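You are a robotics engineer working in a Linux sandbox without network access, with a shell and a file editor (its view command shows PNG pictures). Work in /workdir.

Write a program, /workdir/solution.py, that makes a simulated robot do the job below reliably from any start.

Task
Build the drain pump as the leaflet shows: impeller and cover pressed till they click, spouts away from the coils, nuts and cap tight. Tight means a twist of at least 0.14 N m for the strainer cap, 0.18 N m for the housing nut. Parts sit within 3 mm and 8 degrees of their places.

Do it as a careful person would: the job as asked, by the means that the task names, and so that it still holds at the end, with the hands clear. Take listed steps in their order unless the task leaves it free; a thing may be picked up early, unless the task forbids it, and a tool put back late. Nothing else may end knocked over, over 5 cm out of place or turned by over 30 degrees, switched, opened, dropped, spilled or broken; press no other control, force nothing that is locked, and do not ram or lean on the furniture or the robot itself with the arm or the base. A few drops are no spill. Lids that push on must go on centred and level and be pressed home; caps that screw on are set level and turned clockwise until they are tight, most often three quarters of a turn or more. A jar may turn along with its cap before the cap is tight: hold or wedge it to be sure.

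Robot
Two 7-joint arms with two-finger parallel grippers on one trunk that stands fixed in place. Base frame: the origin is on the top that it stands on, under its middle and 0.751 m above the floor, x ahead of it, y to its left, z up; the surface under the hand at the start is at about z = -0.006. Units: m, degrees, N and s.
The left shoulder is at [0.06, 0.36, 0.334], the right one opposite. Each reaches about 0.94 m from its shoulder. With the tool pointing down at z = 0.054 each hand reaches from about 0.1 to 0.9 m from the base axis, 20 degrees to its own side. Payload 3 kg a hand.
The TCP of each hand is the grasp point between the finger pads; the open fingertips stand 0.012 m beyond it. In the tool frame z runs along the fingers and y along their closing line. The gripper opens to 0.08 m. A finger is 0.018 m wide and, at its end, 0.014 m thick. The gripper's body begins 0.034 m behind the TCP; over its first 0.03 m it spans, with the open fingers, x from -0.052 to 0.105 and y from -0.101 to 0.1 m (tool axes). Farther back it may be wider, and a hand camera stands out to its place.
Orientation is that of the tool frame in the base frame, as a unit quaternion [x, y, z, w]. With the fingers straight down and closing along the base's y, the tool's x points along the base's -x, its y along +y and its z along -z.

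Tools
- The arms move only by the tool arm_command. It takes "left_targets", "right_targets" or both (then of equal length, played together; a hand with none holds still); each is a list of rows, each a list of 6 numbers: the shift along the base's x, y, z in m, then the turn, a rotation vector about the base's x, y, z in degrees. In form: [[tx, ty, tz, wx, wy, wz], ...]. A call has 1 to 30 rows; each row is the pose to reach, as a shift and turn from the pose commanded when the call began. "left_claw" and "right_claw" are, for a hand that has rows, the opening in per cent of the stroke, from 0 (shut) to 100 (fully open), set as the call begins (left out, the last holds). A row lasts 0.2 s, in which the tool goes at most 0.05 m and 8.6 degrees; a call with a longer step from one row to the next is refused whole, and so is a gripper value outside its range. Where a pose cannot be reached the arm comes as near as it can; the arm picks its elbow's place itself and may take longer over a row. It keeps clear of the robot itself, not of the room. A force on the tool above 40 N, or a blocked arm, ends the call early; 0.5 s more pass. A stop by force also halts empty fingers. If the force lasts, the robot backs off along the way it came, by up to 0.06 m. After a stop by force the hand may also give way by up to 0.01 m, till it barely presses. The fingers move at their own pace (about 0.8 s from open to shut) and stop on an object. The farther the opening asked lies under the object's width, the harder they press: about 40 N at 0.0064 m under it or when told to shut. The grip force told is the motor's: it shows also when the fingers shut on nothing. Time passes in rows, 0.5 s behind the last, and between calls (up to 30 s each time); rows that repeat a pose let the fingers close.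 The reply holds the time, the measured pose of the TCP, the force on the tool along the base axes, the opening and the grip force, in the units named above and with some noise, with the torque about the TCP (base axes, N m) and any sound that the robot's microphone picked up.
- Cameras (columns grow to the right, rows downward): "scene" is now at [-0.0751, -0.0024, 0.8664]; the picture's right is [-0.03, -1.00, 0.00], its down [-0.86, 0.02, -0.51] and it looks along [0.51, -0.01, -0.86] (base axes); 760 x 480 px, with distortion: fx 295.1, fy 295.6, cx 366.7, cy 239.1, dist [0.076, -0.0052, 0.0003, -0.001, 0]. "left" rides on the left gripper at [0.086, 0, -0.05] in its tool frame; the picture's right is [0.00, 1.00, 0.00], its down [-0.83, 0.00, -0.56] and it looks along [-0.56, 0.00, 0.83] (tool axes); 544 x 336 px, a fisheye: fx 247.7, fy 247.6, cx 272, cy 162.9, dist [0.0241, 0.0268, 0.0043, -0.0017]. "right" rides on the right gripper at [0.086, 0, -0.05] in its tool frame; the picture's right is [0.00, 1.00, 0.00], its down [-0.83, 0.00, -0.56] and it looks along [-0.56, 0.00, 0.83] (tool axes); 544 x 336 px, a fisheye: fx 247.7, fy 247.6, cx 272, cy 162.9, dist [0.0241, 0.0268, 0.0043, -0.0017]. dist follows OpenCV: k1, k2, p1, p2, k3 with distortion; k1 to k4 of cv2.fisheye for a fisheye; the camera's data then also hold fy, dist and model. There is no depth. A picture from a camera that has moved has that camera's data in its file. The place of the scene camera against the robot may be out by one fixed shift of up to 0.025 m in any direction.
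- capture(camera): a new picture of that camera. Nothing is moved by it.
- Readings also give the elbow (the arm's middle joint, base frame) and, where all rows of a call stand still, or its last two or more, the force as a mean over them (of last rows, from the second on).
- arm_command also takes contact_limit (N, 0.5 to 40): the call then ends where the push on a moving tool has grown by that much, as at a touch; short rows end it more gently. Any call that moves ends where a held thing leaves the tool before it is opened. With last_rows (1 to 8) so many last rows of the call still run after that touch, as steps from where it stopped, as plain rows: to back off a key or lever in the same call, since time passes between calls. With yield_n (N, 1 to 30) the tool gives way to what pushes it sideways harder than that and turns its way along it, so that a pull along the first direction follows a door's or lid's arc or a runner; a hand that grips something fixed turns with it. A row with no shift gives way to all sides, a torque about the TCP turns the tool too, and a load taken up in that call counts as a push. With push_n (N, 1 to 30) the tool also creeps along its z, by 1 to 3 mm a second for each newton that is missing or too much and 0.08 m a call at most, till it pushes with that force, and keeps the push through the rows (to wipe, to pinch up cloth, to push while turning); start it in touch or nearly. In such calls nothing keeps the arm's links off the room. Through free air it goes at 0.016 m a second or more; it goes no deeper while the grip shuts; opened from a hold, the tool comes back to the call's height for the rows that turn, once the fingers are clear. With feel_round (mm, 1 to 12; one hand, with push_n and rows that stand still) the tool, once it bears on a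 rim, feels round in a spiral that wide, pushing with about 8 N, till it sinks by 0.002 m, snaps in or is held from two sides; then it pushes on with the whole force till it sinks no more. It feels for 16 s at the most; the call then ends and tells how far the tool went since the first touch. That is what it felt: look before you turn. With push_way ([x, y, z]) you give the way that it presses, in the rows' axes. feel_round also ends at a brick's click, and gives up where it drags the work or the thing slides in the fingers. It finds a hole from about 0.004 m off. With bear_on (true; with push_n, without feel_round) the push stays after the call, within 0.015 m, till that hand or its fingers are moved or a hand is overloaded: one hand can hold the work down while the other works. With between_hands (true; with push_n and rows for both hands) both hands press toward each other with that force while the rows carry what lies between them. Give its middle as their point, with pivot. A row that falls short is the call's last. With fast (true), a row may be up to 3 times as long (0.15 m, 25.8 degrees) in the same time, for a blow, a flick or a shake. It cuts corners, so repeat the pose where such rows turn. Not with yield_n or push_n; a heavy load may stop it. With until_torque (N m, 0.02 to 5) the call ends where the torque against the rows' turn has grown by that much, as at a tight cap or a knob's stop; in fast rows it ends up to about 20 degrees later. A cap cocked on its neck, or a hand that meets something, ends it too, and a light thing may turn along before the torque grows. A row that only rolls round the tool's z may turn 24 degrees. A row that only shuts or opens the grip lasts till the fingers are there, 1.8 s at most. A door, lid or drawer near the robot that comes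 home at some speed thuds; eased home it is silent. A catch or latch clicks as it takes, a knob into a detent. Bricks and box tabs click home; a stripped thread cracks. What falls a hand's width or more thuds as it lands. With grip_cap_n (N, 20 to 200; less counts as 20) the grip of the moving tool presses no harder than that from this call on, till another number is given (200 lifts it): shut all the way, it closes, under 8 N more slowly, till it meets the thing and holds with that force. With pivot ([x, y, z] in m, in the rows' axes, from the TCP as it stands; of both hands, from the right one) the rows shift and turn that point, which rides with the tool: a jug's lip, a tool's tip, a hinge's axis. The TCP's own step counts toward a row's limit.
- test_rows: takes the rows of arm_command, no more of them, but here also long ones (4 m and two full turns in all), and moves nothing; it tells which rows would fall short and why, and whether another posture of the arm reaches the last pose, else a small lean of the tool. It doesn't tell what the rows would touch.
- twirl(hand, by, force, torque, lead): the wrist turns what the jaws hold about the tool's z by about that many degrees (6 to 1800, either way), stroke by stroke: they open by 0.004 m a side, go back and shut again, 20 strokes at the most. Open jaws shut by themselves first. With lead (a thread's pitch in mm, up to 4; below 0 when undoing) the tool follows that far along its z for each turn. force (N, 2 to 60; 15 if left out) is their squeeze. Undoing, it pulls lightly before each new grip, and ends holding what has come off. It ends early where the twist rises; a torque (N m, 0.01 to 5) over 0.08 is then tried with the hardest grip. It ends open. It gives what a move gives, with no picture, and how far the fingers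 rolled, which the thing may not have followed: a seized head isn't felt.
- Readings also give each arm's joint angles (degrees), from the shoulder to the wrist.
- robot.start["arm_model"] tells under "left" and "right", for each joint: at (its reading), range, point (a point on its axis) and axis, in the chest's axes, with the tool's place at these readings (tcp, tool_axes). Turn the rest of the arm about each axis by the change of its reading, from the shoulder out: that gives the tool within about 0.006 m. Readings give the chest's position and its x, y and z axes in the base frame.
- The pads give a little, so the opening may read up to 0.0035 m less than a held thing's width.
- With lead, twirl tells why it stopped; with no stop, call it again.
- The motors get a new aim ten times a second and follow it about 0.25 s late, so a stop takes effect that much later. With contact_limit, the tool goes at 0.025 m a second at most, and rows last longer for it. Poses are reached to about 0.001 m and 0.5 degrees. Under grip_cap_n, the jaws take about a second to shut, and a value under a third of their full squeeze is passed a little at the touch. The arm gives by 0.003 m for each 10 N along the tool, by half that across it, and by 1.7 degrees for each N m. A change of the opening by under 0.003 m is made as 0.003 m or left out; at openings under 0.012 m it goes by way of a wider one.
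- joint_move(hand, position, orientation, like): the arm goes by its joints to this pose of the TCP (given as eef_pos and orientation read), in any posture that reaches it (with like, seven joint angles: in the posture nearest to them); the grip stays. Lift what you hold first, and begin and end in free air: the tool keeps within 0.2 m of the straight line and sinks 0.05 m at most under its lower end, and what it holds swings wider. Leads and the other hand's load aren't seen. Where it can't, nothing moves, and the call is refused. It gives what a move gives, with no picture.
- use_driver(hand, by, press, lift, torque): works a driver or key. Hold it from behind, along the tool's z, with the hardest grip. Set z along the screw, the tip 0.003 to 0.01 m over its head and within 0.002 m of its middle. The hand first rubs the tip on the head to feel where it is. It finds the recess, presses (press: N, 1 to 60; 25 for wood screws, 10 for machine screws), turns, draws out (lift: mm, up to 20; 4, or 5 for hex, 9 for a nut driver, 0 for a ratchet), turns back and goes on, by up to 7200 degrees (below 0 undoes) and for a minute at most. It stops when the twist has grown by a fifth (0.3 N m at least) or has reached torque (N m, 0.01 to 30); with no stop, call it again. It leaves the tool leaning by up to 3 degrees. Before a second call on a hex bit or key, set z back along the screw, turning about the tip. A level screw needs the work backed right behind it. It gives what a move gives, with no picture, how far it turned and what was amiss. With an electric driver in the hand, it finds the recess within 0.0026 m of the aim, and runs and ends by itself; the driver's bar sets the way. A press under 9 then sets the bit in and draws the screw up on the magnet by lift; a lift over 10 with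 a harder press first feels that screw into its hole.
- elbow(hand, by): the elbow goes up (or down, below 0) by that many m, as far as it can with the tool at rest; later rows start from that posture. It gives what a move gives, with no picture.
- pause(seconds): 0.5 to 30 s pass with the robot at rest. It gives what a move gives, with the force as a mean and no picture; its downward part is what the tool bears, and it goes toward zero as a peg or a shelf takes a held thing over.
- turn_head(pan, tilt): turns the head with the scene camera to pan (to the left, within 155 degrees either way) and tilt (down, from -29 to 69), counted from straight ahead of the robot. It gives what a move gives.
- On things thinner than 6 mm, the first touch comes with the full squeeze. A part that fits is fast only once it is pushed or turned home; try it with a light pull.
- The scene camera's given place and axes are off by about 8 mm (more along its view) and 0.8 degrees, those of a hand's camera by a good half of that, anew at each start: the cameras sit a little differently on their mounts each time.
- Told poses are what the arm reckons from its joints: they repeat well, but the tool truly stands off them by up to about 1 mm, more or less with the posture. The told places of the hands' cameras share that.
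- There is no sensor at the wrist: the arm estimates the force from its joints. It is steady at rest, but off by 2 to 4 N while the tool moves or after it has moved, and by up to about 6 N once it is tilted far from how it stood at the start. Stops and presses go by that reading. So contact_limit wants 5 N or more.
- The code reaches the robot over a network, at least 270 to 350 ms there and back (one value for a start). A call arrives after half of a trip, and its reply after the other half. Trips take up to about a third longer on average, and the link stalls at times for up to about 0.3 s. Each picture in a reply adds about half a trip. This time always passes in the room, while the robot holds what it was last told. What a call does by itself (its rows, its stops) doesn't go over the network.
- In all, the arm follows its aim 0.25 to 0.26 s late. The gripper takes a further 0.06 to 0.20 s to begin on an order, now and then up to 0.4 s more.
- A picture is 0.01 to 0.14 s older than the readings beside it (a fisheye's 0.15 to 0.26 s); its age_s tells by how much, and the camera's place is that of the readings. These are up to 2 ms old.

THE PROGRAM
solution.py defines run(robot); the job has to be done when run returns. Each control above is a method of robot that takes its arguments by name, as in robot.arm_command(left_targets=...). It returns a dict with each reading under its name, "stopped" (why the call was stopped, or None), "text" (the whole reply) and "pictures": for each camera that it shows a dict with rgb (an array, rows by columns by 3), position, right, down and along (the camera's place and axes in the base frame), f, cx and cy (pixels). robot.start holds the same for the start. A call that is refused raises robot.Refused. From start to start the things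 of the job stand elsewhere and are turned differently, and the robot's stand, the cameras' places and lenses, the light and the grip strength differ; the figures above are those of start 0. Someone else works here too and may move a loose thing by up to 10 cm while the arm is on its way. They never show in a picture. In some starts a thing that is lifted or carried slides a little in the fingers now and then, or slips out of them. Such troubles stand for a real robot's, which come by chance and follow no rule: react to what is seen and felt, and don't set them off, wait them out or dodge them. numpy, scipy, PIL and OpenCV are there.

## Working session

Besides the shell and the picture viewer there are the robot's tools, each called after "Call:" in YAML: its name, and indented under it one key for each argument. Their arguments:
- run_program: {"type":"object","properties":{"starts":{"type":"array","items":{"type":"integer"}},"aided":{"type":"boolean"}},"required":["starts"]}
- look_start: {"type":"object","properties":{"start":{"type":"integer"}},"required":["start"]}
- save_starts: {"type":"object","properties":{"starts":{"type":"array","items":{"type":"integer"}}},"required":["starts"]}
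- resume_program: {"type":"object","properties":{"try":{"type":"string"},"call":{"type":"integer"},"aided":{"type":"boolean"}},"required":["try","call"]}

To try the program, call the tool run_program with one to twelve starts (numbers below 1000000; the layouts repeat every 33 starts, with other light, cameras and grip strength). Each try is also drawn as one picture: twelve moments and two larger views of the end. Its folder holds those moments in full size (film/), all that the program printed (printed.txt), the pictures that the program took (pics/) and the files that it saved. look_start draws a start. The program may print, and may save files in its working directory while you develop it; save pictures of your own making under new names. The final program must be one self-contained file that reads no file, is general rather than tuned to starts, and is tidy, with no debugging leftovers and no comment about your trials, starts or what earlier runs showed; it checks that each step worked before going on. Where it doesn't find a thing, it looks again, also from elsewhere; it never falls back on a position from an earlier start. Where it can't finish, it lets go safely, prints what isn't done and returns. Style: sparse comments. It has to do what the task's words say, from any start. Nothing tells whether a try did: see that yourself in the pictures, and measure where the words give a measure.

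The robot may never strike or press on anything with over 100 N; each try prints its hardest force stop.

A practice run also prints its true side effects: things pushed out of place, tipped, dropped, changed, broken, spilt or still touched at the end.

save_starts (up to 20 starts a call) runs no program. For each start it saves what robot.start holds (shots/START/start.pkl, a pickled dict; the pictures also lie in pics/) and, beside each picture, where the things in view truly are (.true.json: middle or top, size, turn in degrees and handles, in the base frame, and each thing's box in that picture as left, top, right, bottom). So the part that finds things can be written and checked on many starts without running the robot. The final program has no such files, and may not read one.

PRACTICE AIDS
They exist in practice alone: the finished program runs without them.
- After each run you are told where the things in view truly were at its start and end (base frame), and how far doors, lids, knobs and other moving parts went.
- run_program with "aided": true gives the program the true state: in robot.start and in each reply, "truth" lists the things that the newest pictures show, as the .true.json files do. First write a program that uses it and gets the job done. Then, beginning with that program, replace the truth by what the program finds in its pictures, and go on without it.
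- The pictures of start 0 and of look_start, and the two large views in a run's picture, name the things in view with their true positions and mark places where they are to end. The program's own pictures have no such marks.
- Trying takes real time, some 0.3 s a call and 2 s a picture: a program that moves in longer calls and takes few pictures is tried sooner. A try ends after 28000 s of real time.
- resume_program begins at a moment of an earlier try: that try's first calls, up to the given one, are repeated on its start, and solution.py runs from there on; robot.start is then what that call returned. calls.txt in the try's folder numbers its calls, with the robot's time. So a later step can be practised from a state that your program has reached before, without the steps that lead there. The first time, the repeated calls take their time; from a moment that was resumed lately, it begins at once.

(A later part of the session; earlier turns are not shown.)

```bash
cd /workdir; cat src/c_shapes.py src/d_models.py
```

```text
# ---------------------------------------------------------------- shapes

EDGE_STEP = 2 * MM


class Box:
    """A block between two corners, in mm, with rounded edges."""

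    def __init__(self, low, high, bevel=0.0, pose=np.eye(4), seen=True):
        low, high = np.minimum(low, high) * MM, np.maximum(low, high) * MM
        self.half, self.bevel, self.seen = (high - low) / 2, bevel * MM, seen
        self.pose = pose @ shift(*(low + high) / 2)

    def distance(self, points):
        out = np.abs(apply(inverse(self.pose), points)) - self.half + self.bevel
        return norm(np.maximum(out, 0)) + np.minimum(out.max(-1), 0) - self.bevel

    def creases(self):
        """Rows of point, tangent and the normals of the two faces that meet there."""
        half, axes = self.half - self.bevel, np.eye(3)
        for i, s, t in itertools.product(range(3), (-1, 1), (-1, 1)):
            count = max(2, int(2 * half[i] / EDGE_STEP))
            one, two = s * axes[i - 1], t * axes[i - 2]
            points = np.outer((np.arange(count) + 0.5) / count * 2 - 1, axes[i]) * half + (one + two) * half
            yield np.stack(np.broadcast_arrays(points, axes[i], one, two), axis=1)

    def flanks(self, eye):
        return np.zeros((0, 3, 3))


class Drum:
    """A cylinder or tube about z, in mm, with rounded edges."""

    def __init__(self, radius, low, high, bore=0.0, bevel=0.0, pose=np.eye(4), seen=True):
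        self.radius, self.bore, self.bevel, self.seen = radius * MM, bore * MM, bevel * MM, seen
        self.half = np.array([radius, radius, (high - low) / 2]) * MM
        self.pose = pose @ shift(z=(low + high) / 2 * MM)

    def distance(self, points):
        p = apply(inverse(self.pose), points)
        r = np.hypot(p[..., 0], p[..., 1])
        side = (np.maximum(r - self.radius, self.bore - r) if self.bore else r - self.radius) + self.bevel
        end = np.abs(p[..., 2]) - self.half[2] + self.bevel
        return np.hypot(np.maximum(side, 0), np.maximum(end, 0)) + np.minimum(np.maximum(side, end), 0) - self.bevel

    def creases(self):
        for (radius, out), up in itertools.product(((self.radius, 1), (self.bore, -1)), (-1, 1)):
            if radius:
                a = np.linspace(0, 2 * np.pi, max(16, int(2 * np.pi * radius / EDGE_STEP)), endpoint=False)
                radial = np.c_[np.cos(a), np.sin(a), 0 * a]
                points = radial * (radius - out * self.bevel) + up * (self.half[2] - self.bevel) * Z
                yield np.stack(np.broadcast_arrays(points, np.cross(Z, radial), out * radial, up * Z), axis=1)

    def flanks(self, eye):
        """Rows of point, tangent and normal along the two lines where the wall turns away from the eye."""
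        eye = apply(inverse(self.pose), eye)
        if norm(eye[:2]) < 1.2 * self.radius:
            return np.zeros((0, 3, 3))
        a = np.arctan2(eye[1], eye[0]) + np.arccos(self.radius / norm(eye[:2])) * np.array([-1, 1])
        count = max(1, int(2 * self.half[2] / EDGE_STEP))
        rows = np.zeros((count, 2, 3, 3))
        rows[:, :, 2, 0], rows[:, :, 2, 1], rows[:, :, 1, 2] = np.cos(a), np.sin(a), 1
        rows[:, :, 0] = rows[:, :, 2] * self.radius
        rows[:, :, 0, 2] = ((np.arange(count)[:, None] + 0.5) / count * 2 - 1) * (self.half[2] - self.bevel)
        return carried(self.pose, rows.reshape(-1, 3, 3))


def carried(pose, rows):
    rows = rows @ pose[:3, :3].T
    rows[:, 0] += pose[:3, 3]
    return rows


class Shape:
    """A union of solids that knows its distance field and the edges it shows to an eye."""

    def __init__(self, *solids):
        self.solids = solids
        corners = np.array(list(itertools.product((-1, 1), repeat=3)))
        corners = np.concatenate([apply(s.pose, corners * s.half) for s in solids])
        self.low, self.high = corners.min(0), corners.max(0)
        self.middle, self.reach = (self.low + self.high) / 2, norm(self.high - self.low) / 2

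    def creases(self):
        rows = [(carried(s.pose, r), s) for s in self.solids if s.seen for r in s.creases()]
        bevels = np.concatenate([np.full(len(r), s.bevel) for r, s in rows])[:, None]
        rows = np.concatenate([r for r, _ in rows])
        corner = rows[:, 0] + bevels * (rows[:, 2] + rows[:, 3])
        filled = sum(self.distance(corner + 0.7 * MM * (s * rows[:, 2] + t * rows[:, 3])) < 0
                     for s, t in ((1, 1), (1, -1), (-1, 1)))
        real = (filled == 0) | (filled == 2)
        return rows[real], bevels[real]

    def corners(self):
        """For each solid, points along its edges."""
        rows = [(carried(s.pose, np.concatenate([np.r_[r[::4], r[-1:]] for r in s.creases()])), s) for s in self.solids]
        return [r[:, 0] + 0.7 * s.bevel * (r[:, 2] + r[:, 3]) for r, s in rows]

    def points(self):
        return np.concatenate(self.corners)

    def joined(self, other, pose):
        solids = [copy.copy(solid) for solid in other.solids]
        for solid in solids:
            solid.pose = pose @ solid.pose
        return Shape(*self.solids, *solids)

    def skin(self, step):
        """Points all over the surface, about a step apart."""
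        axes = [np.arange(low - step / 4, high + step, step) for low, high in zip(self.low, self.high)]
        grid = np.stack(np.meshgrid(*axes), axis=-1).reshape(-1, 3)
        grid = grid[np.abs(self.distance(grid)) <= step / 2]
        gaps = self.distance(grid)
        outward = unit(np.stack([self.distance(grid + 1e-6 * axis) - gaps for axis in (X, Y, Z)], axis=1))
        points = np.r_[self.points, grid - gaps[:, None] * outward]
        return points[self.distance(points) > -0.5 * MM]

    def distance(self, points):
        return np.min([s.distance(points) for s in self.solids], axis=0)

    def hides(self, points, eye):
        """Which of the points this shape hides from the eye."""
        way, length = unit(eye - points), norm(eye - points)
        with np.errstate(divide="ignore", invalid="ignore"):
            ends = np.stack([(self.low - points) / way, (self.high - points) / way])
        gone = np.maximum(np.nanmax(ends.min(0), axis=1), MM)
        leave = np.minimum(np.nanmin(ends.max(0), axis=1), length)
        hidden, live = np.zeros(len(points), bool), np.flatnonzero(gone < leave)
        probes = np.arange(6) * 1.5 * MM
        while len(live):
            gaps = self.distance(points[live, None] + (gone[live, None] + probes)[..., None] * way[live, None])
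            hidden[live] = gaps.min(1) < -0.15 * MM
            gone[live] += probes[-1] + np.maximum(gaps[:, -1], 1.5 * MM)
            live = live[~hidden[live] & (gone[live] < leave[live])]
        return hidden

    def edges(self, eye, most):
        """Visible edge points with their tangents and outward normals, and how much each counts."""
        rows, bevels = self.creases
        facing = dot(rows[:, 2:], unit(eye - rows[:, :1]))
        front = facing.max(1) > 0
        rows, bevels, facing = rows[front], bevels[front], facing[front]
        outline = facing.min(1) <= 0
        mix = np.where(outline[:, None], np.abs(facing[:, ::-1]), 1.0)
        normals = unit((rows[:, 2:] * mix[..., None]).sum(1))
        rows = np.stack([rows[:, 0] + bevels * normals, rows[:, 1], normals], axis=1)
        distinct = outline | (facing.min(1) > 0.15)
        flanks = np.concatenate([s.flanks(eye) for s in self.solids if s.seen])
        rows, trust = np.r_[rows[distinct], flanks], np.r_[0.4 + 0.6 * outline[distinct], np.ones(len(flanks))]
        rows, trust = rows[::len(rows) // most + 1], trust[::len(rows) // most + 1] * (len(rows) // most + 1)
        shown = ~self.hides(rows[:, 0], eye)
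        return rows[shown], (trust * norm(np.cross(rows[:, 1], unit(eye - rows[:, 0]))))[shown]


def both_sides(make):
    return [make(s) for s in (-1, 1)]


STUD = 62.0
TERMINAL = -61.0
MOTOR = Shape(
    Box((-80, -75, 0), (80, 50, 6), 1.2),
    Drum(34, 54, 60, bore=17, bevel=1),
    Drum(20.1, 59, 63, bore=17, bevel=0.7),
    Drum(18, 6, 59.5, bore=10.7),
    Box((-16, -72, 6), (16, -50, 44), 0.8),
    Box((-9, TERMINAL - 5, 44), (9, TERMINAL + 5, 54), 1.2),
    Box((-33, -62, 6), (33, -50, 34), seen=False),
    *both_sides(lambda s: Box((25 * s, -13, 54), (74 * s, 13, 60), 1.2)),
    *both_sides(lambda s: Drum(3, 60, 80, bevel=1, pose=shift(s * STUD * MM))),
    *both_sides(lambda s: Drum(6, 6, 54, pose=shift(s * STUD * MM))),
    *both_sides(lambda s: Box((7 * s, -55, 6), (41.5 * s, -25, 39.5), 3)),
    *both_sides(lambda s: Box((17 * s, -25, 6), (32 * s, 20, 35), 0.5)))
ROTOR = Shape(Drum(10, 0, 36, bevel=1), Drum(6, 36, 54, bevel=0.5), Drum(3, 54, 66, bevel=1))
BEARING = Shape(Drum(16, 0, 12, bore=6.8, bevel=1))
IMPELLER = Shape(Drum(20, 0, 2, bevel=0.5), Drum(7, 2, 18, bevel=0.7),
                 *[Box((-19.2, -1, 2), (19.2, 1, 13), pose=turn(Z, a)) for a in (0, 60, 120)])
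SEAL = Shape(Drum(26, 0, 9, bore=21.3, bevel=1))
STRAINER = Shape(Drum(18.4, 0, 30, bore=15.8, bevel=1), Drum(17, 0, 2, seen=False), Drum(6, 2, 50, bevel=0.5))
CAP = Shape(Drum(28.3, 0, 29, bevel=1))
NUT = Shape(Drum(12.6, 6, 21, bore=3.5, bevel=1.2), Drum(5.6, 6, 22, bore=3.3), Drum(7, 0, 6, bore=3.3))
COVER = Shape(Box((-13, -9, 0), (13, 9, 18), 0.3))
HOUSING = Shape(
    Drum(30, 0, 41, bevel=0.5),
    Drum(24, 41, 78, bore=19, bevel=0.5),
    Drum(10.8, 22, 57, bore=8, bevel=0.8, pose=shift(z=53 * MM) @ turn(X, -90)),
    Drum(9, 22, 63, bore=5.6, bevel=0.8, pose=shift(9.7 * MM, 0, 22 * MM) @ turn(Z, -12) @ turn(X, -90)),
    *both_sides(lambda s: Box((25 * s, -12, 0), (58 * s, 12, 6), 0.5)),
    *both_sides(lambda s: Box((66 * s, -12, 0), (74 * s, 12, 6), 0.5)),
    *[Box((56 * s, 4 * t, 0), (68 * s, 12 * t, 6), 0.5) for s in (-1, 1) for t in (-1, 1)],
    *both_sides(lambda s: Drum(8, 0, 6, bore=3.6, pose=shift(s * STUD * MM))))
BOARD_HEIGHT = 8 * MM
ROTOR_BOARD = Shape(Box((-120, -95, 0), (120, 95, 8), 0.8), Drum(15.6, 8, 20, bore=11, pose=shift(0.07, -0.05)))
HOUSING_BOARD = Shape(Box((-120, -100, 0), (120, 100, 8), 0.8))
LEAFLET = Shape(Box((-2, -222, -5), (2, 222, 308), pose=turn(Y, 29.8)), Box((135, -222, 0), (192, 222, 200)))
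UNSEEN = Shape(Box((450, -700, 0), (900, 700, 280)))
MAST = Shape(Drum(55, -10, 90), Box((-100, -36, 80), (50, 36, 125)), Box((-50, -22, 0), (25, 22, 800)),
             Box((-160, -70, 760), (30, 70, 950)))
ARM_FOOT = Shape(Drum(75, -10, 50), Drum(62, 0, 300), Box((-155, -95, -10), (10, 95, 40)),
                 Box((-140, -65, 0), (0, 65, 110)))
FOOT_PLATE = Shape(Box((-160, -97, -10), (97, 97, 0)))
HAND = Shape(Box((-19.5, -101, -66), (19.5, 101, -34), 4),
             Box((-25, -100, -105), (25, 100, -56), 8),
             Box((-52, -18, -88), (-19, 18, -49)),
             Box((-38, -52, -88), (-19, 52, -43)),
             Box((-14, -22, -14), (14, 22, 14), pose=shift(0.099, 0, -0.069) @ turn(Y, -34)),
             Box((20, -8, -100), (85, 8, -72)),
             Box((-25, -95, -150), (25, 95, -100), 15))
PAD_HALF, PAD_TIP = 8.8, 11.5


@functools.lru_cache(maxsize=None)
def fingers(gap_mm):
    g = gap_mm / 2
    return Shape(*both_sides(lambda s: Box((-PAD_HALF, s * g, -6), (PAD_HALF, s * (g + 14.5), PAD_TIP))),
                 *both_sides(lambda s: Box((-9, s * (g + 10), -16), (9, s * (g + 21), -6))),
                 *both_sides(lambda s: Box((-10, s * (g + 17), -36), (10, s * (g + 27), -15))))
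```

```bash
cd /workdir; cat src/e_vision.py src/f_search.py
```

```text
# ---------------------------------------------------------------- pictures

def camera_pose(picture):
    pose = shift(*picture["position"])
    pose[:3, :3] = Rotation.from_matrix(np.c_[picture["right"], picture["down"], picture["along"]]).as_matrix()
    return pose


def sample(image, pixels):
    flat = np.asarray(pixels, np.float32).reshape(-1, pixels.shape[-2], 2)
    values = cv2.remap(image, flat, None, cv2.INTER_LINEAR, borderMode=cv2.BORDER_REPLICATE)
    return values.reshape(pixels.shape[:-1] + image.shape[2:])


class Camera:
    """A hand's fisheye: its lens, its place on the hand as told, and its place as measured."""

    def __init__(self, picture, told):
        self.focal = np.array([picture["f"], picture["fy"]])
        self.centre = np.array([picture["cx"], picture["cy"]])
        self.dist = np.r_[picture["dist"][::-1], 1.0]
        self.size = np.array(picture["rgb"].shape[1::-1])
        self.told = self.mount = told

    def pixels(self, points):
        r = np.hypot(points[..., 0], points[..., 1]) + 1e-12
        theta = np.arctan2(r, points[..., 2])
        return (theta * np.polyval(self.dist, theta ** 2) / r)[..., None] * points[..., :2] * self.focal + self.centre

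    def rays(self, pixels):
        flat = (np.asarray(pixels, float) - self.centre) / self.focal
        theta = r = norm(flat) + 1e-12
        for _ in range(8):
            theta = r / np.polyval(self.dist, theta ** 2)
        return np.concatenate([flat * (np.sin(theta) / r)[..., None], np.cos(theta)[..., None]], axis=-1)

    def covers(self, pixels):
        inside = (pixels > 4).all(-1) & (pixels < self.size - (5, 45)).all(-1)
        return inside & (norm(pixels - self.centre) < FIELD * self.focal[0])


class View:
    """One picture of a hand camera."""

    def __init__(self, camera, picture, gap, load=None):
        self.camera = camera
        self.in_hand = [(fingers(round(gap / MM)), np.eye(4))] + ([(load.part.shape, load.pose)] if load else [])
        self.told = camera_pose(picture)
        self.image = cv2.GaussianBlur(picture["rgb"].astype(np.float32), (0, 0), 0.6)

    @property
    def tool(self):
        return self.told @ inverse(self.camera.told)

    @property
    def pose(self):
        return self.tool @ self.camera.mount

    def grain(self):
        channels = self.image @ CONTRAST
        return oriented(channels, edge_level(cv2.blur(channels[..., 0], (7, 7))))

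    def pixels(self, points):
        return self.camera.pixels(apply(inverse(self.pose), points))

    def screens(self, others, sought=None):
        """All that may hide something in this view, as pairs of shape and pose."""
        return [(shape, self.tool @ pose) for shape, pose in self.in_hand if shape is not sought] + list(others)

    def openness(self, others):
        """For each pixel, 0 on the hand, on what stands up from the table and at the border, and 1 well clear."""
        mask = np.zeros(self.image.shape[:2], np.uint8)
        cv2.circle(mask, self.camera.centre.astype(int), int(FIELD * self.camera.focal[0]), 1, -1)
        mask[FINGER_ROW:] = mask[0] = mask[:, [0, -1]] = 0
        fade = np.minimum(cv2.distanceTransform(mask, cv2.DIST_L2, 3) / 30, 1)
        for corners in outlines(self.screens(others), flat=False):
            points = apply(inverse(self.pose), corners)
            points = points[unit(points)[:, 2] > -0.3]
            if len(points):
                cv2.fillConvexPoly(mask, cv2.convexHull(self.camera.pixels(points).astype(np.int32)), 0)
        return fade * np.minimum(cv2.distanceTransform(mask, cv2.DIST_L2, 3) / 6, 1)


def is_flat(corners):
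    size = np.ptp(corners, axis=0)
    return size[2] < 0.011 and norm(size) > 0.3


def outlines(things, flat):
    solids = [apply(pose, corners) for shape, pose in things for corners in shape.corners]
    return [corners for corners in solids if is_flat(corners) == flat]


class Sight:
    """The edges that a shape should show in a view, and where the picture has them."""

    def __init__(self, view, shape, pose, others=(), most=2000):
        self.view = view
        eye = view.pose[:3, 3]
        rows, trust = shape.edges(apply(inverse(pose), eye), most)
        points = apply(pose, rows[:, 0])
        shown = view.camera.covers(view.pixels(points))
        line = np.linspace(apply(pose, shape.middle), eye, 12)
        for other, place in view.screens(others, shape):
            if norm(line - apply(place, other.middle)).min() < shape.reach + other.reach + 0.01:
                shown &= ~other.hides(apply(inverse(place), points), apply(inverse(place), eye))
        self.rows, self.trust = rows[shown], trust[shown]

    def project(self, pose):
        rows = carried(inverse(self.view.pose) @ pose, self.rows)
        rows[:, 1:] = rows[:, :1] + 0.1 * MM * rows[:, 1:]
        at, ahead, out = self.view.camera.pixels(rows).transpose(1, 0, 2)
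        across = unit(ahead - at)[:, ::-1] * (1, -1)
        return at, across * np.where(dot(across, out - at) < 0, -1, 1)[:, None]

    def measure(self, pose, spread, search=0):
        """Finds the nearest clear edge across each model edge, within about twice the spread in pixels.

        With search, the whole outline is first moved by up to that many pixels to where it fits best.
        """
        at, self.across = self.project(pose)
        if not len(at):
            self.found, self.offset, self.weight = at, np.zeros(0), np.zeros(0)
            return
        if search:
            moves = np.mgrid[-search:search + 1, -search:search + 1].reshape(2, -1).T
            grain = sample(self.view.grain, moves[:, None] + at)
            fits = grain.reshape(len(moves), -1) @ (doubled(self.across) * self.trust[:, None]).ravel()
            at = at + moves[np.argmax(fits * (1 - 0.15 * dot(moves, moves) / search ** 2))]
        steps = np.arange(-int(4 * spread) - 3, int(4 * spread) + 4) * 0.5
        line = at[:, None] + steps[:, None] * self.across[:, None]
        along = (self.across[:, ::-1] * (1, -1))[:, None]
        profile = sum(sample(self.view.image, line + k * along) for k in (-1, 0, 1)) / 3
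        slope = norm((profile[:, 2:] - profile[:, :-2]) @ CONTRAST)
        slope /= edge_level(profile.mean((1, 2)))[:, None]
        before, middle, after = slope[:, :-2], slope[:, 1:-1], slope[:, 2:]
        peaks = (middle >= before) & (middle > after)
        merit = peaks * middle / (1 + 0.15 * middle) * np.exp(-0.5 * (steps[2:-2] / spread) ** 2)
        top = np.arange(len(at)), merit.argmax(1)
        bend = np.maximum(2 * middle - before - after, 1e-6)[top]
        self.offset = steps[2:-2][top[1]] + np.clip(0.25 * (after - before)[top] / bend, -0.25, 0.25)
        self.weight = peaks[top] * middle[top] ** 2 / (1 + middle[top] ** 2)
        self.found = at + self.offset[:, None] * self.across

    def misfit(self, pose):
        return dot(self.view.pixels(apply(pose, self.rows[:, 0])) - self.found, self.across)

    def support(self):
        return self.weight * np.exp(-0.5 * (self.offset / 0.8) ** 2)


CONTRAST = np.array([[0.33, 1.0, 0.4], [0.34, -1.0, 0.4], [0.33, 0.0, -0.8]], np.float32)
FIELD, FINGER_ROW = 1.08, 228
POSE_UNITS = np.array([MM, MM, MM, 1, 1, 1])


def edge_level(brightness):
    """The slope, in grey levels per pixel, from which on an edge counts."""
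    return 1.2 + 0.02 * brightness


def oriented(channels, level):
    """For each pixel, how clear an edge it lies on, with twice the angle of the edge's normal."""
    gx, gy = (cv2.Sobel(channels, cv2.CV_32F, k, 1 - k, scale=1 / 8) for k in (1, 0))
    xx, yy, xy = dot(gx, gx), dot(gy, gy), dot(gx, gy)
    return np.stack([xx - yy, 2 * xy], axis=-1) / (xx + yy + 2 * level ** 2)[..., None]


def doubled(normals):
    x, y = normals[..., 0], normals[..., 1]
    return np.stack([x * x - y * y, 2 * x * y], axis=-1).astype(np.float32)


def adjust(scenery, doubt, search=0):
    """Fits parameters to the edges in the pictures.

    scenery maps the parameters to a list of (view, shape, pose, occluders); doubt is how far each may be off.
    Returns the parameters and the sights.
    """
    doubt = np.asarray(doubt, float)
    x = np.zeros(len(doubt))
    for k, spread in enumerate((3, 2, 2, 1.5, 1, 1, 1)):
        items = scenery(x)
        if k % 3 == 0 or k == 1 and search:
            sights = [Sight(*item) for item in items]
        for sight, item in zip(sights, items):
            sight.measure(item[2], spread, 0 if k else search)

        def misfit(values):
            return np.concatenate([sight.misfit(item[2]) for sight, item in zip(sights, scenery(values))])

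        errors = misfit(x)
        slopes = np.stack([(misfit(x + 0.01 * e) - errors) / 0.01 for e in np.eye(len(x))], axis=1)
        clarity, step = np.concatenate([s.weight * s.trust for s in sights]), 0 * x
        for width in np.geomspace(0.6 * spread + (0 if k else search), 0.6 * spread, 4):
            weights = clarity / (1 + ((errors + slopes @ step) / width) ** 2) ** 2
            normal = slopes.T @ (weights[:, None] * slopes) + np.diag(doubt ** -2)
            step = -np.linalg.solve(normal, slopes.T @ (weights * errors) + x / doubt ** 2)
        x = x + step
    for sight, item in zip(sights, scenery(x)):
        sight.measure(item[2], 1.0)
    return x, sights


def support(sights):
    """The share of the expected edges that the pictures show."""
    weights = np.concatenate([s.trust for s in sights])
    return float(np.concatenate([s.support() for s in sights]) @ weights / (weights.sum() + 5))


# ---------------------------------------------------------------- finding things

TONES = np.array([[1 / 3, 1, 0.5], [1 / 3, 0, -1], [1 / 3, -1, 0.5]], np.float32)
FLAT_ON_TABLE = (5, 5, 0.01, 0.01, 0.01, 3)
TONE_SPREAD = np.array([0.35, 0.2, 0.1], np.float32)


class Mosaic:
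    """The table from above, pieced together from views, as brightness, warmth and redness against the bare top."""

    STEP = 2.5 * MM

    def __init__(self, views, height, others=()):
        rows, columns = np.mgrid[-0.06:0.7:self.STEP, -0.78:0.78:self.STEP]
        self.points = np.stack([rows, columns, np.full_like(rows, height)], axis=-1)
        total, weights = np.zeros_like(self.points), np.full_like(rows, 1e-9)
        for view in views:
            pixels = view.pixels(self.points)
            weight = unit(view.pose[:3, 3] - self.points)[..., 2] ** 12 * sample(view.openness(others), pixels)
            total, weights = total + weight[..., None] * np.log(sample(view.image, pixels) + 4), weights + weight
        self.seen = weights > 1e-3
        nearest = ndimage.distance_transform_edt(~self.seen, return_distances=False, return_indices=True)
        tone = (total / weights[..., None] @ TONES)[tuple(nearest)].astype(np.float32)
        bare = [ndimage.percentile_filter(tone[4::8, 4::8, k], share, 15) for k, share in enumerate((65, 20, 50))]
        self.tone = tone - cv2.resize(cv2.blur(np.dstack(bare), (3, 3)), tone.shape[1::-1])
        self.grain = oriented(self.tone / TONE_SPREAD, 0.2) * self.seen[..., None]
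        patches = ndimage.label(self.seen & (self.mean(norm(self.grain), 6 * MM) < 0.1))[0]
        even = np.argwhere(((patches > 0) & (np.bincount(patches.ravel())[patches] * self.STEP ** 2 > 0.02)).T)
        outline = [cv2.convexHull(even.astype(np.int32))] if len(even) else []
        self.top = cv2.fillPoly(np.zeros(rows.shape, np.uint8), outline, 1) > 0
        for corners in outlines(others, flat=True):
            cv2.polylines(self.grain, [cv2.convexHull(self.cells(corners)[:, ::-1].copy())], True, (0, 0), 4)

    def cells(self, points):
        return np.round((points - self.points[0, 0])[..., :2] / self.STEP).astype(np.int32)

    def grid(self, radius):
        reach = int(radius / self.STEP)
        return np.moveaxis(np.mgrid[-reach:reach + 1, -reach:reach + 1], 0, -1) * self.STEP

    def mean(self, image, radius):
        disc = norm(self.grid(radius)) <= radius
        return cv2.filter2D(image.astype(np.float32), -1, disc / disc.sum())

    def peaks(self, score, apart, count):
        score, found = np.where(self.seen, score, 0), []
        while len(found) < count and score.max() > 0:
            found.append(np.unravel_index(score.argmax(), score.shape))
            score[norm(self.points - self.points[found[-1]]) < apart] = 0
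        return found

    def spots(self, tone, radius, count):
        """The likeliest places of a thing of some tone and size: it has sharp edges all round, unlike a shadow."""
        outline = self.mean(norm(self.grain), radius + 4 * MM) - norm(self.mean(self.grain, radius + 4 * MM))
        likeness = np.exp(-0.5 * norm((self.tone - tone) / TONE_SPREAD) ** 2)
        score = self.mean(likeness, radius) - 0.7 * self.mean(likeness, radius + 16 * MM)
        score *= np.maximum(outline - 0.03, 0) * self.top * self.mean(self.seen, 0.06)
        return [self.points[at] for at in self.peaks(score, radius + 0.012, count)]

    def oblongs(self, image, half, rim, yaws, count):
        """Poses of the rectangles that stand out most from a rim round them."""
        grid, scores = self.grid(norm(half) + rim), []
        for yaw in yaws:
            out = np.abs(grid @ turn(Z, yaw)[:2, :2]) - half
            inside, around = (out < 0).all(-1), (out < rim).all(-1) & (out >= 0).any(-1)
            scores.append(cv2.filter2D(image.astype(np.float32), -1, inside / inside.sum() - around / around.sum()))
        scores = np.dstack(scores)
        return [placed(turn(Z, yaws[scores[at].argmax()]), self.points[at])
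                for at in self.peaks(scores.max(-1), max(1.5 * min(half), 0.03), count)]


def best_views(views, point, count):
    """The views that have a point nearest and clear of the fingers."""
    clear = [view for view in views
             if view.camera.covers(pixel := view.pixels(point)) and 15 < pixel[1] < FINGER_ROW]
    return sorted(clear, key=lambda view: norm(view.pose[:3, 3] - point))[:count]


def best(trials):
    return max(trials, key=lambda trial: trial[0])


def sweep(views, shape, pose, moves, others):
    """How much of the pictures' edges a shape explains at the best of some shifts of a pose, and that pose."""
    middle, score = apply(pose, shape.middle), np.zeros(len(moves))
    for view in views:
        sight = Sight(view, shape, pose, others, most=300)
        if len(sight.rows):
            at, across = sight.project(pose)
            grain = sample(view.grain, (view.pixels(middle + moves) - view.pixels(middle))[:, None] + at)
            score += grain.reshape(len(moves), -1) @ (doubled(across) * sight.trust[:, None]).ravel()
            score -= 0.25 * sight.trust.sum()
    return score.max(), shift(*moves[score.argmax()]) @ pose


def shifts(radius, heights=(0, BOARD_HEIGHT / 2, BOARD_HEIGHT)):
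    span = np.arange(-radius, radius + MM, 2 * MM)
    return np.array(list(itertools.product(span, span, heights)))


def nudged(shape, pose, step):
    """A pose shifted by mm and turned by degrees about the shape's middle."""
    about = shift(*shape.middle)
    return stepped(pose @ about, step * POSE_UNITS) @ inverse(about)


def refine(views, shape, pose, doubt, others=(), search=0):
    """The support for a shape at the pose that fits best near a given one, and that pose."""
    step, sights = adjust(lambda x: [(view, shape, nudged(shape, pose, x), others) for view in views], doubt, search)
    return support(sights), nudged(shape, pose, step)


def climb(views, shape, pose, others):
    """Tips, turns and shifts a shape for as long as it then explains more edges."""
    moves = shifts(4 * MM + 0.08 * shape.reach, (-3 * MM, 0, 3 * MM))
    found = sweep(views, shape, pose, moves, others)
    for size in (12, 9, 5, 3):
        turns = [turn(Z, a + 10 * size)[:3, 0] for a in range(0, 360, 60)] + [Z / 2, -Z / 2]
        poses = [nudged(shape, found[1], np.r_[0, 0, 0, size * axis]) for axis in turns]
        found = best([found] + [sweep(views, shape, pose, moves, others) for pose in poses])
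    return found[1]


def identify(views, shape, attitudes, spot, moves, others):
    """Like refine, for a shape that rests within some shifts of a spot, close to one of some attitudes."""
    trials, fits = [], []
    for attitude in attitudes:
        foot = np.r_[apply(attitude, shape.middle)[:2], apply(attitude, shape.points)[:, 2].min()]
        trials.append(sweep(views, shape, shift(*(spot - foot)) @ attitude, moves, others))
    rough = best(trials)[1]
    for start in (rough, climb(views, shape, rough, others)):
        merit, pose = refine(views, shape, start, (3, 3, 2, 5, 5, 5), others)
        sunk = spot[2] - apply(pose, shape.points)[:, 2].min()
        fits.append((merit - 20 * max(sunk - 8 * MM, 0), pose))
    return best(fits)
```

```bash
cd /workdir; cat src/g_arm.py src/h_cell.py
```

```text
# ---------------------------------------------------------------- moving an arm

class Trouble(Exception):
    """A step did not go as planned and may be tried anew."""


def capsule(link, start, end, radius):
    count = int(norm(np.subtract(end, start)) / 35) + 2
    return [(link, *p * MM, radius * MM) for p in np.linspace(start, end, count)]


BALLS = np.array(
    capsule(1, (0, 0, -65), (0, 0, 65), 62) + capsule(2, (0, 0, -240), (0, 0, -70), 62)
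    + capsule(3, (0, 0, -55), (0, 0, 55), 58) + capsule(4, (0, 0, -320), (0, 0, -210), 58)
    + capsule(4, (0, 60, -180), (0, 85, 0), 42) + capsule(5, (0, 0, -60), (0, 0, 10), 52)
    + capsule(5, (30, 0, 0), (50, 0, 0), 50) + capsule(6, (0, 0, -42), (0, 0, 80), 45))
BALL_LINKS = BALLS[:, 0].astype(int)
HAND_SKIN = HAND.skin(16 * MM)
HAND_HULL = HAND_SKIN[np.unique((HAND_SKIN @ (np.mgrid[-2:3, -2:3, -2:3].reshape(3, -1))).argmax(0))]
FAR = 0.04
NO_WAY = np.inf, None
TRAVEL_ROOM = 18 * MM
SIDE_ON = 0.42
FULL_OPENING = 0.08
RAISED = np.array([0, -15, 0, 130, 0, 60, 0.0])
PARKED = np.array([-125, -22, 33, 142, 11, 69, 0.0])
SURVEY = [(0.27, 90, 25), (0.27, 50, 25), (0.28, 10, 25), (0.52, 20, 5), (0.52, -15, 5), (0.52, -45, 5),
          (0.28, -25, 25), (0.28, -62, 25)]
JOINT_SWEEP = np.array([0.5, 0.5, 0.5, 0.4, 0.25, 0.25, 0.14])


def joint_line(a, b):
    return np.linspace(a, b, int(np.abs(b - a) @ JOINT_SWEEP) + 3)


@functools.lru_cache(maxsize=None)
def finger_skin(gap_mm):
    return fingers(gap_mm).skin(9 * MM)


def shape_gap(shape, pose, points, radii, hull):
    """For each set of balls, given with the corners of a box round it, its least distance to a shape, or FAR."""
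    least, centre = np.full(len(points), FAR), apply(pose, shape.middle)
    near = np.flatnonzero(norm(np.clip(centre, *hull) - centre) < shape.reach + radii.max() + FAR)
    if not len(near):
        return least
    local = apply(inverse(pose), points[near])
    rows, columns = np.nonzero(norm(np.clip(local, shape.low, shape.high) - local) < radii + FAR)
    if len(rows):
        np.minimum.at(least, near[rows], shape.distance(local[rows, columns]) - radii[columns])
    return least


class Arm:
    """One arm: its readings, its room among the known things, and its moves."""

    def __init__(self, cell, side):
        self.cell, self.side = cell, side
        start = cell.robot.start
        self.chain = Chain(start, side)
        picture = start["pictures"][side]
        self.camera = Camera(picture, inverse(self.pose) @ camera_pose(picture))
        self.aim, self.load, self.random = self.pose, None, np.random.default_rng(0)

    def reading(self, name):
        return np.array(self.cell.readings[f"{self.side}_{name}"], float)

    @property
    def pose(self):
        pose = shift(*self.reading("eef_pos"))
        pose[:3, :3] = Rotation.from_quat(self.reading("orientation")).as_matrix()
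        return pose

    @property
    def posture(self):
        return self.reading("joint angles")

    @property
    def gap(self):
        return float(self.reading("finger_gap"))

    @property
    def other(self):
        return next(arm for arm in self.cell.arms if arm is not self)

    @property
    def parked(self):
        return np.abs(self.posture - PARKED).max() < 8

    def balls(self, frames):
        links, centres = frames[:, BALL_LINKS], BALLS[:, 1:4] * (1, self.chain.signs[0], 1)
        return np.einsum("nbij,bj->nbi", links[..., :3, :3], centres) + links[..., :3, 3]

    def hand_room(self, poses, gap, load=None, ignore=()):
        """Room round the hand, and a load in it, at each tool pose."""
        poses = np.reshape(poses, (-1, 4, 4))
        points = np.r_[HAND_SKIN, finger_skin(round(gap / MM))]
        if load:
            points = np.r_[points, apply(load.pose, load.part.shape.points)]
        radii = np.where(np.arange(len(points)) < len(HAND_SKIN), 3 * MM, 0)
        return self.cell.room(points @ poses[:, :3, :3].transpose(0, 2, 1) + poses[:, None, :3, 3], radii, ignore)

    def link_room(self, postures, other=PARKED):
        """Room between the arm and the things, the other arm and itself, beyond what each needs."""
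        frames = self.chain.frames(postures)
        balls, radii = self.balls(frames), BALLS[:, 4]
        hand = HAND_HULL @ frames[:, 7, :3, :3].transpose(0, 2, 1) + frames[:, 7, None, :3, 3]
        whole, whole_radii = np.concatenate([balls, hand], axis=1), np.r_[radii, np.zeros(hand.shape[1])]
        outer = np.r_[BALL_LINKS >= 4, np.ones(hand.shape[1], bool)]
        wrist, upper = np.r_[BALL_LINKS >= 5, np.ones(hand.shape[1], bool)], BALL_LINKS <= 2
        hull, other = (whole.min(1), whole.max(1)), self.other.chain.frames(other)
        others = np.r_[self.other.balls(other)[0], apply(other[0, 7], [[0, 0, -0.06]])]
        rooms = [self.cell.room(balls, radii + 0.012, self.cell.body),
                 shape_gap(MAST, np.eye(4), whole, whole_radii + 0.02, hull),
                 (cdist(whole.reshape(-1, 3), others).reshape(len(whole), -1, len(others))
                  - whole_radii[:, None] - np.r_[radii, 0.12]).min((1, 2)) - 0.03,
                 (norm(whole[:, wrist, None] - balls[:, None, upper])
                  - whole_radii[wrist, None] - radii[upper]).min((1, 2)) - 0.015]
        for foot in (shift(*arm.chain.shoulder[:2]) for arm in self.cell.arms):
            rooms.append(shape_gap(ARM_FOOT, foot, whole[:, outer], whole_radii[outer] + 0.015, hull))
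        return np.min(rooms, axis=0)

    def strain(self, postures):
        """How awkward postures are: near a joint's end, twisted, or with the wrist or elbow stretched out."""
        q = np.atleast_2d(postures)
        return ((4 / self.chain.slack(q)).sum(1) + (q[:, 2] / 60) ** 2 + 0.6 * (q[:, 4] / 90) ** 2
                + 9 * (q[:, 3] > 158) * (np.abs(q[:, 4]) > 45)
                + (np.maximum(20 - q[:, 5], 0) / 12) ** 2 + (np.maximum(55 - q[:, 3], 0) / 15) ** 2)

    def reach(self, pose):
        """The least strained free posture for a tool pose, or None."""
        postures = self.chain.postures(pose)
        strains = self.strain(postures)
        order = [i for i in np.argsort(strains) if strains[i] < 8]
        for batch in (order[:1], order[1:40:4]):
            if batch:
                free = np.flatnonzero(self.link_room(postures[batch]) > 0)
                if len(free):
                    return postures[batch[free[0]]]
        return None

    def access(self, pose, away, gap, ignore=()):
        """The cost of a straight move to a tool pose from some way off, and the posture to begin it in."""
        if apply(pose, HAND_HULL)[:, 2].min() < self.cell.table + 3 * MM:
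            return NO_WAY
        path = [shift(*step) @ pose for step in np.linspace(0, away, 4)]
        room = self.hand_room(path, gap, ignore=ignore).min()
        posture = self.reach(pose) if room > 0.7 * MM else None
        track = None if posture is None else self.chain.follow(posture, path)
        if track is None or self.link_room(track).min() < 0:
            return NO_WAY
        return self.strain(track).max() + max(1.5 - room / (4 * MM), 0) + abs(posture[6]) / 400, track[-1]

    def advance(self, a, b, need):
        """How far, as a share, the joints can move evenly from one posture toward another."""
        line = joint_line(a, b)
        for first in range(1, len(line), 12):
            part = line[first:first + 12]
            blocked = self.hand_room(self.chain.frames(part)[:, 7], self.gap, self.load) < need[0]
            blocked |= self.link_room(part, self.other.posture) < need[1]
            if blocked.any():
                return max(first + blocked.argmax() - 3, 0) / (len(line) - 1)
        return 1

    def route(self, goal):
        """Postures between which the joints can move evenly without touching anything."""
        ends = np.array([self.posture, goal])
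        room = self.hand_room(self.chain.frames(ends)[:, 7], self.gap, self.load).min()
        need = (min(TRAVEL_ROOM, 0.7 * room - MM, room - MM),
                min(self.link_room(ends, self.other.posture).min(), 0) - 3 * MM)
        if self.advance(*ends, need) == 1:
            return [goal]
        for height in (0.11, 0.16, 0.21, 0.27):
            path = [ends[0], *(self.lifted(posture, height) for posture in ends), goal]
            if all(self.advance(path[k], path[k + 1], need) == 1 for k in (1, 0, 2)):
                return self.straightened(path, need)
        return self.straightened(self.detour(ends, need), need)

    def lifted(self, posture, height):
        tool = self.chain.tool(posture)
        track = self.chain.follow(posture, [shift(z=z) @ tool for z in np.linspace(0, max(height - tool[2, 3], 0), 5)])
        return posture if track is None else track[-1]

    def detour(self, ends, need):
        """A free path between two postures, by RRT-Connect."""
        trees = [ends[:1]], [ends[1:]]
        for k in range(200):
            share = np.clip(self.random.uniform(-0.3, 1.3), 0, 1)
            via = self.random.normal(RAISED, np.array([1, 1, 0.7, 1, 1, 1.5, 2]) * min(2 + k / 3, 20))
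            via[[0, 6]] += (ends[0] + (ends[1] - ends[0]) * share)[[0, 6]]
            via, halves = np.clip(via, self.chain.low + 4, self.chain.high - 4), []
            for tree in trees[::1 - 2 * (k % 2)]:
                branch = min(tree, key=lambda path: np.abs(path[-1] - via) @ JOINT_SWEEP)
                gone = self.advance(branch[-1], via, need)
                if not gone:
                    break
                via = branch[-1] + (via - branch[-1]) * gone
                tree.append(np.vstack([branch, via]))
                halves.append(gone)
            if halves[1:] == [1]:
                return np.vstack([trees[0][-1], trees[1][-1][-2::-1]])
        raise Trouble("no free way for the arm")

    def straightened(self, path, need):
        if len(path) == 1:
            return []
        skip = next(k for k in range(len(path) - 1, 0, -1) if k == 1 or self.advance(path[0], path[k], need) == 1)
        return [path[skip]] + self.straightened(path[skip:], need)

    def travel(self, goal):
        if goal is not PARKED and not self.other.parked:
            self.other.travel(PARKED)
        for posture in self.route(goal):
            legs = int(np.abs(posture - self.posture)[:4].max() / 75) + 1
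            for leg in np.linspace(self.posture, posture, legs + 1)[1:]:
                self.swing_to(leg)

    def swing_to(self, posture):
        """Moves by the joints, or, close to the robot's own body, along the same tool path in rows."""
        line, pose = joint_line(self.posture, posture), self.chain.tool(posture)
        if np.abs(posture - line[0]).max() < 0.3:
            return
        try:
            if self.link_room(line, self.other.posture).min() < 20 * MM:
                raise Trouble("too close for a joint move")
            reply = self.cell.call("joint_move", hand=self.side, position=pose[:3, 3].tolist(), like=posture.tolist(),
                                   orientation=Rotation.from_matrix(pose[:3, :3]).as_quat().tolist())
            self.aim = self.pose if reply["stopped"] else pose
        except Trouble:
            reply = self.trace(self.chain.frames(np.linspace(line[0], posture, 4 * len(line)))[:, 7])
        if reply["stopped"] or norm(difference(self.pose, pose)[:3]) > 5 * MM:
            raise Trouble(f"the arm did not arrive: {reply['stopped']}")

    def trace(self, path):
        poses = [path[0]]
        for pose in path[1:-1]:
            step = difference(poses[-1], pose)
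            if norm(step[:3]) > 0.03 or norm(step[3:]) > 5.5:
                poses.append(pose)
        poses = poses[1:] + [path[-1]]
        for first in range(0, len(poses), 20):
            steps = [difference(self.aim, pose).tolist() for pose in poses[first:first + 20]]
            if "fall short" in self.cell.call("test_rows", **{f"{self.side}_targets": steps})["text"]:
                raise Trouble("the way is out of reach")
            reply = self.rows(steps)
            if reply["stopped"]:
                break
        return reply

    def rows(self, steps, gap=None, **options):
        if gap is not None:
            options[f"{self.side}_claw"] = float(np.clip(100 * gap / FULL_OPENING, 0, 100))
        options[f"{self.side}_targets"] = np.round(steps, 6).tolist()
        reply = self.cell.call("arm_command", **options)
        self.aim = stepped(self.aim, np.array(steps[-1]))
        if reply["stopped"] or "push_n" in options or norm(difference(self.aim, self.pose)[:3]) > 8 * MM:
            self.aim = self.pose
        return reply

    def glide(self, goal, stride=0.02, rest=0, **options):
        """Moves the tool straight to a pose, a stride to a row."""
        step = difference(self.aim, goal)
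        count = int(np.clip(np.ceil(max(norm(step[:3]) / stride, norm(step[3:]) / 7)), 1, 30 - rest))
        return self.rows([step * min(1, (k + 1) / count) for k in range(count + rest)], **options)

    def grip(self, gap, **options):
        return self.rows(np.zeros((1, 6)), gap, **options)

    def holds(self):
        return self.gap > self.load.width - 5 * MM

    def back_off(self):
        """Rises till the hand and its load are clear of the things round them."""
        for _ in range(5):
            if self.hand_room(self.pose, self.gap, self.load)[0] < TRAVEL_ROOM:
                self.glide(shift(z=0.015) @ self.pose, 0.005, contact_limit=10)

    def facing(self, target, distance, yaw, lean):
        """The tool pose from which the camera has a point well clear of the fingers."""
        pose = hand_pose(yaw, lean)
        return placed(pose, target - apply(pose @ self.camera.mount, distance * unit((0, -0.15, 1))))

    def go(self, pose):
        posture = self.reach(pose)
        if posture is None:
            raise Trouble("the place is out of reach")
        self.travel(posture)

    def survey(self, offset):
        """Pictures of this arm's side of the table."""
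        views = []
        for radius, bearing, lean in SURVEY:
            yaw = (bearing + offset) * np.sign(self.chain.shoulder[1])
            target = self.chain.shoulder * (1, 1, 0) + radius * turn(Z, yaw)[:3, 0]
            with contextlib.suppress(Trouble):
                self.go(self.facing(target, 0.38 / np.cos(np.radians(25 - lean)), yaw, lean))
                views.append(self.look())
        return views

    def stations(self, target, distance, side):
        """Free postures from which the camera sees a point."""
        bearing = heading(target - self.chain.shoulder)
        poses = np.array([self.facing(target, distance, bearing + yaw, lean)
                          for yaw in range(0, 360, 24) for lean in (-12, 5, 25, 45, 60)])
        rooms, eyes = self.hand_room(poses, self.gap, self.load), (poses @ self.camera.mount)[:, :3, 3]
        postures = [self.reach(pose) for pose, room, eye in zip(poses, rooms, eyes) if room > 0.02
                    and (side is None or unit(eye - target) @ side > SIDE_ON) and self.cell.in_view(target, eye)]
        return np.array([q for q in postures if q is not None and self.strain(q)[0] < 4]).reshape(-1, 7)

    def look_round(self, target, distance, count, turning=0.0, side=None):
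        """Pictures of a point from directions well apart; with turning, also with the hand turned well apart."""
        postures, views = self.stations(target, distance, side), []
        if not len(postures):
            return views
        tools = self.chain.frames(postures)[:, 7]
        marks = np.c_[unit((tools @ self.camera.mount)[:, :3, 3] - target),
                      turning * tools[:, :3, 2], turning / 2 * tools[:, :3, 0]]
        apart = np.full(len(postures), 0.65 + turning)
        for _ in range(min(count, len(postures))):
            effort = 0.08 * self.strain(postures) + np.abs(postures - self.posture) @ JOINT_SWEEP / 300
            best = np.argmax(apart - effort)
            with contextlib.suppress(Trouble):
                self.travel(postures[best])
                views.append(self.look())
            apart = np.minimum(apart, norm(marks - marks[best]))
            apart[best] = -np.inf
        return views

    def look(self):
        picture = self.cell.call("capture", camera=self.side)["pictures"][self.side]
        return View(self.camera, picture, self.gap, self.load)


# ---------------------------------------------------------------- the work cell

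@dataclasses.dataclass(eq=False)
class Thing:
    shape: Shape
    pose: np.ndarray = None


@dataclasses.dataclass(eq=False)
class Part:
    """A part of the pump, with its measures in mm."""

    name: str
    shape: Shape
    tone: tuple
    radius: float
    grips: list           # yaw of the hand, width between the pads, offset from the axis
    tips: tuple           # how far up the part the fingertips end, coming from above and from below
    entry: float          # height of its foot on the motor: where it first meets the pump,
    release: float        # where the fingers let go of it,
    home: float           # and where it ends
    places: tuple = ((0, 0),)
    period: int = 0       # the turn after which it looks the same; 0 if it is round
    keyed: bool = False
    topples: bool = True
    rights: float = 20    # the tilt from which it falls back on its foot
    push_gap: float = 0   # opening of the fingers that press on its top
    clicks: bool = False
    twist: float = 0
    pitch: float = 0
    pose: np.ndarray = None
    place: tuple = (0, 0)

    def attitudes(self):
        """Groups of the ways in which the part may rest, the commonest first."""
        spins = range(0, self.period or 1, 10)
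        yield [turn(Z, spin) for spin in spins]
        if self.topples:
            yield from ([turn(Z, a) @ turn(Y, 90) @ turn(Z, spin) for a in range(0, 360, 12)] for spin in spins[::9])
            yield [turn(Z, spin) @ turn(Y, 180) for spin in spins]

    def grasps(self, pose):
        """Ways to take the part at a pose: cost, tool pose on the part, and width."""
        lying, found = abs(pose[2, 2]) < 0.6, []
        for (yaw, width, offset), lean in itertools.product(self.grips, range(-174, 181, 6)):
            hand = hand_pose(yaw, lean)
            _, sideways, down = pose[2, :3] @ hand[:3, :3]
            if down > -0.55 or abs(sideways) > 0.45:
                continue
            depth = PAD_TIP * abs(hand[2, 2]) + PAD_HALF * abs(hand[2, 0])
            hand = shift(z=(self.tips[0] + depth if abs(lean) <= 90 else self.tips[1] - depth) * MM) @ hand
            across = turn(Z, yaw)[:3, 0]
            for lift in (0, 3.5, 7) if lying else (0, 2):
                away = (across * np.sign(pose[2, :3] @ across) if lying else Z) * lift * MM
                cost = (min(abs(lean), 180 - abs(lean)) / 28) ** 2 + 3 * sideways ** 2 + lift / (7 if lying else 1)
                found.append((cost, shift(*away) @ hand @ shift(y=offset * MM), width * MM))
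        return sorted(found, key=lambda grasp: grasp[0])

    def seats(self, place, height):
        yaws = range(0, 360, self.period if self.keyed else 15)
        return [shift(*np.r_[place, height] * MM) @ turn(Z, yaw) for yaw in yaws]


def all_round(width, offsets=(0,)):
    return [(yaw, width, offset) for yaw in range(0, 360, 15) for offset in offsets]


def pump_parts():
    """The parts in the leaflet's order."""
    nuts = [Part(f"{which} housing nut", NUT, (-0.95, 0.15, 0), 12.5, all_round(25), (13, 17), 80, 72, 66,
                 places=((-STUD, 0), (STUD, 0)), rights=14, twist=0.18, pitch=1) for which in ("first", "second")]
    return [
        Part("rotor", ROTOR, (-1, 0, 0.02), 14, all_round(12), (40, 54), 63, 25, 20, rights=4),
        Part("bearing", BEARING, (-0.5, 0.68, -0.12), 16, all_round(32), (4.5, 7.5), 86, 61.5, 59.5,
             topples=False, push_gap=18),
        Part("impeller", IMPELLER, (0.15, 0.02, 0), 20, [g for g in all_round(37.5) if g[0] % 60 != 30], (4, 9),
             86, 76.5, 75, period=60, clicks=True),
        Part("seal", SEAL, (-0.6, 0.7, 0.24), 26, all_round(6, (-22.7, 22.7)), (4.5, 4.5), 93, 90, 60,
             topples=False),
        Part("housing", HOUSING, (-0.6, 0, 0), 40, [g for g in all_round(48) if abs(g[0] % 180 - 90) < 20], (62, 30),
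             80, 60.5, 60, period=360, keyed=True, push_gap=34),
        *nuts,
        Part("strainer", STRAINER, (-0.95, -0.58, 0.06), 18, all_round(12), (37, 50), 138, 103.5, 96),
        Part("strainer cap", CAP, (-0.85, 0.02, 0.02), 28, all_round(56.5), (12, 17), 148, 132, 127,
             twist=0.14, pitch=3),
        Part("terminal cover", COVER, (0.08, 0.75, -0.24), 13, [(0, 18, 0), (90, 26, 0), (180, 18, 0), (270, 26, 0)],
             (5, 13), 54, 46, 44, places=((0, TERMINAL),), period=180, keyed=True, clicks=True)]


class Cell:
    """The robot and what it knows of the things round it."""

    def __init__(self, robot):
        self.robot, self.readings, self.snaps = robot, dict(robot.start), 0
        self.arms = [Arm(self, side) for side in ("left", "right")]
        self.table, self.headroom = -0.008, 0.1
        self.pump, self.leaflet, self.boards = Thing(MOTOR), Thing(UNSEEN, np.eye(4)), []
        self.loose, self.fitted = pump_parts(), []
        self.body = [Thing(MAST, np.eye(4))] + [Thing(shape, shift(*arm.chain.shoulder[:2]))
                                                for arm in self.arms for shape in (ARM_FOOT, FOOT_PLATE)]

    def call(self, control, **arguments):
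        try:
            reply = getattr(self.robot, control)(**arguments)
        except self.robot.Refused as refusal:
            raise Trouble(f"{control} was refused: {refusal}") from None
        self.readings.update(reply)
        self.snaps += any("heard" in line and ("snap" in line or "click" in line)
                          for line in reply["text"].splitlines())
        return reply

    def things(self, ignore=()):
        return [(thing.shape, thing.pose) for thing in (*self.body, self.leaflet, self.pump, *self.boards, *self.loose)
                if thing.pose is not None and thing not in ignore]

    def room(self, points, radii, ignore=()):
        """For each set of balls, its least distance to the table and the things on it."""
        hull = points.min(1), points.max(1)
        gaps = [shape_gap(shape, pose, points, radii, hull) for shape, pose in self.things(ignore)]
        return np.min(gaps + [(points[..., 2] - radii).min(1) - self.table - self.headroom], axis=0)

    def in_view(self, target, eye):
        """Whether nothing but what is at a point itself stands between it and the eye."""
        line = np.linspace(target, eye, 24)
        for shape, pose in self.things():
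            points = apply(inverse(pose), line)
            boxed = ((points > shape.low) & (points < shape.high)).all(1)
            boxed &= norm(line - target) > 0.05 * boxed[0]
            if boxed.any() and shape.distance(points[boxed]).min() < 0:
                return False
        return True
```

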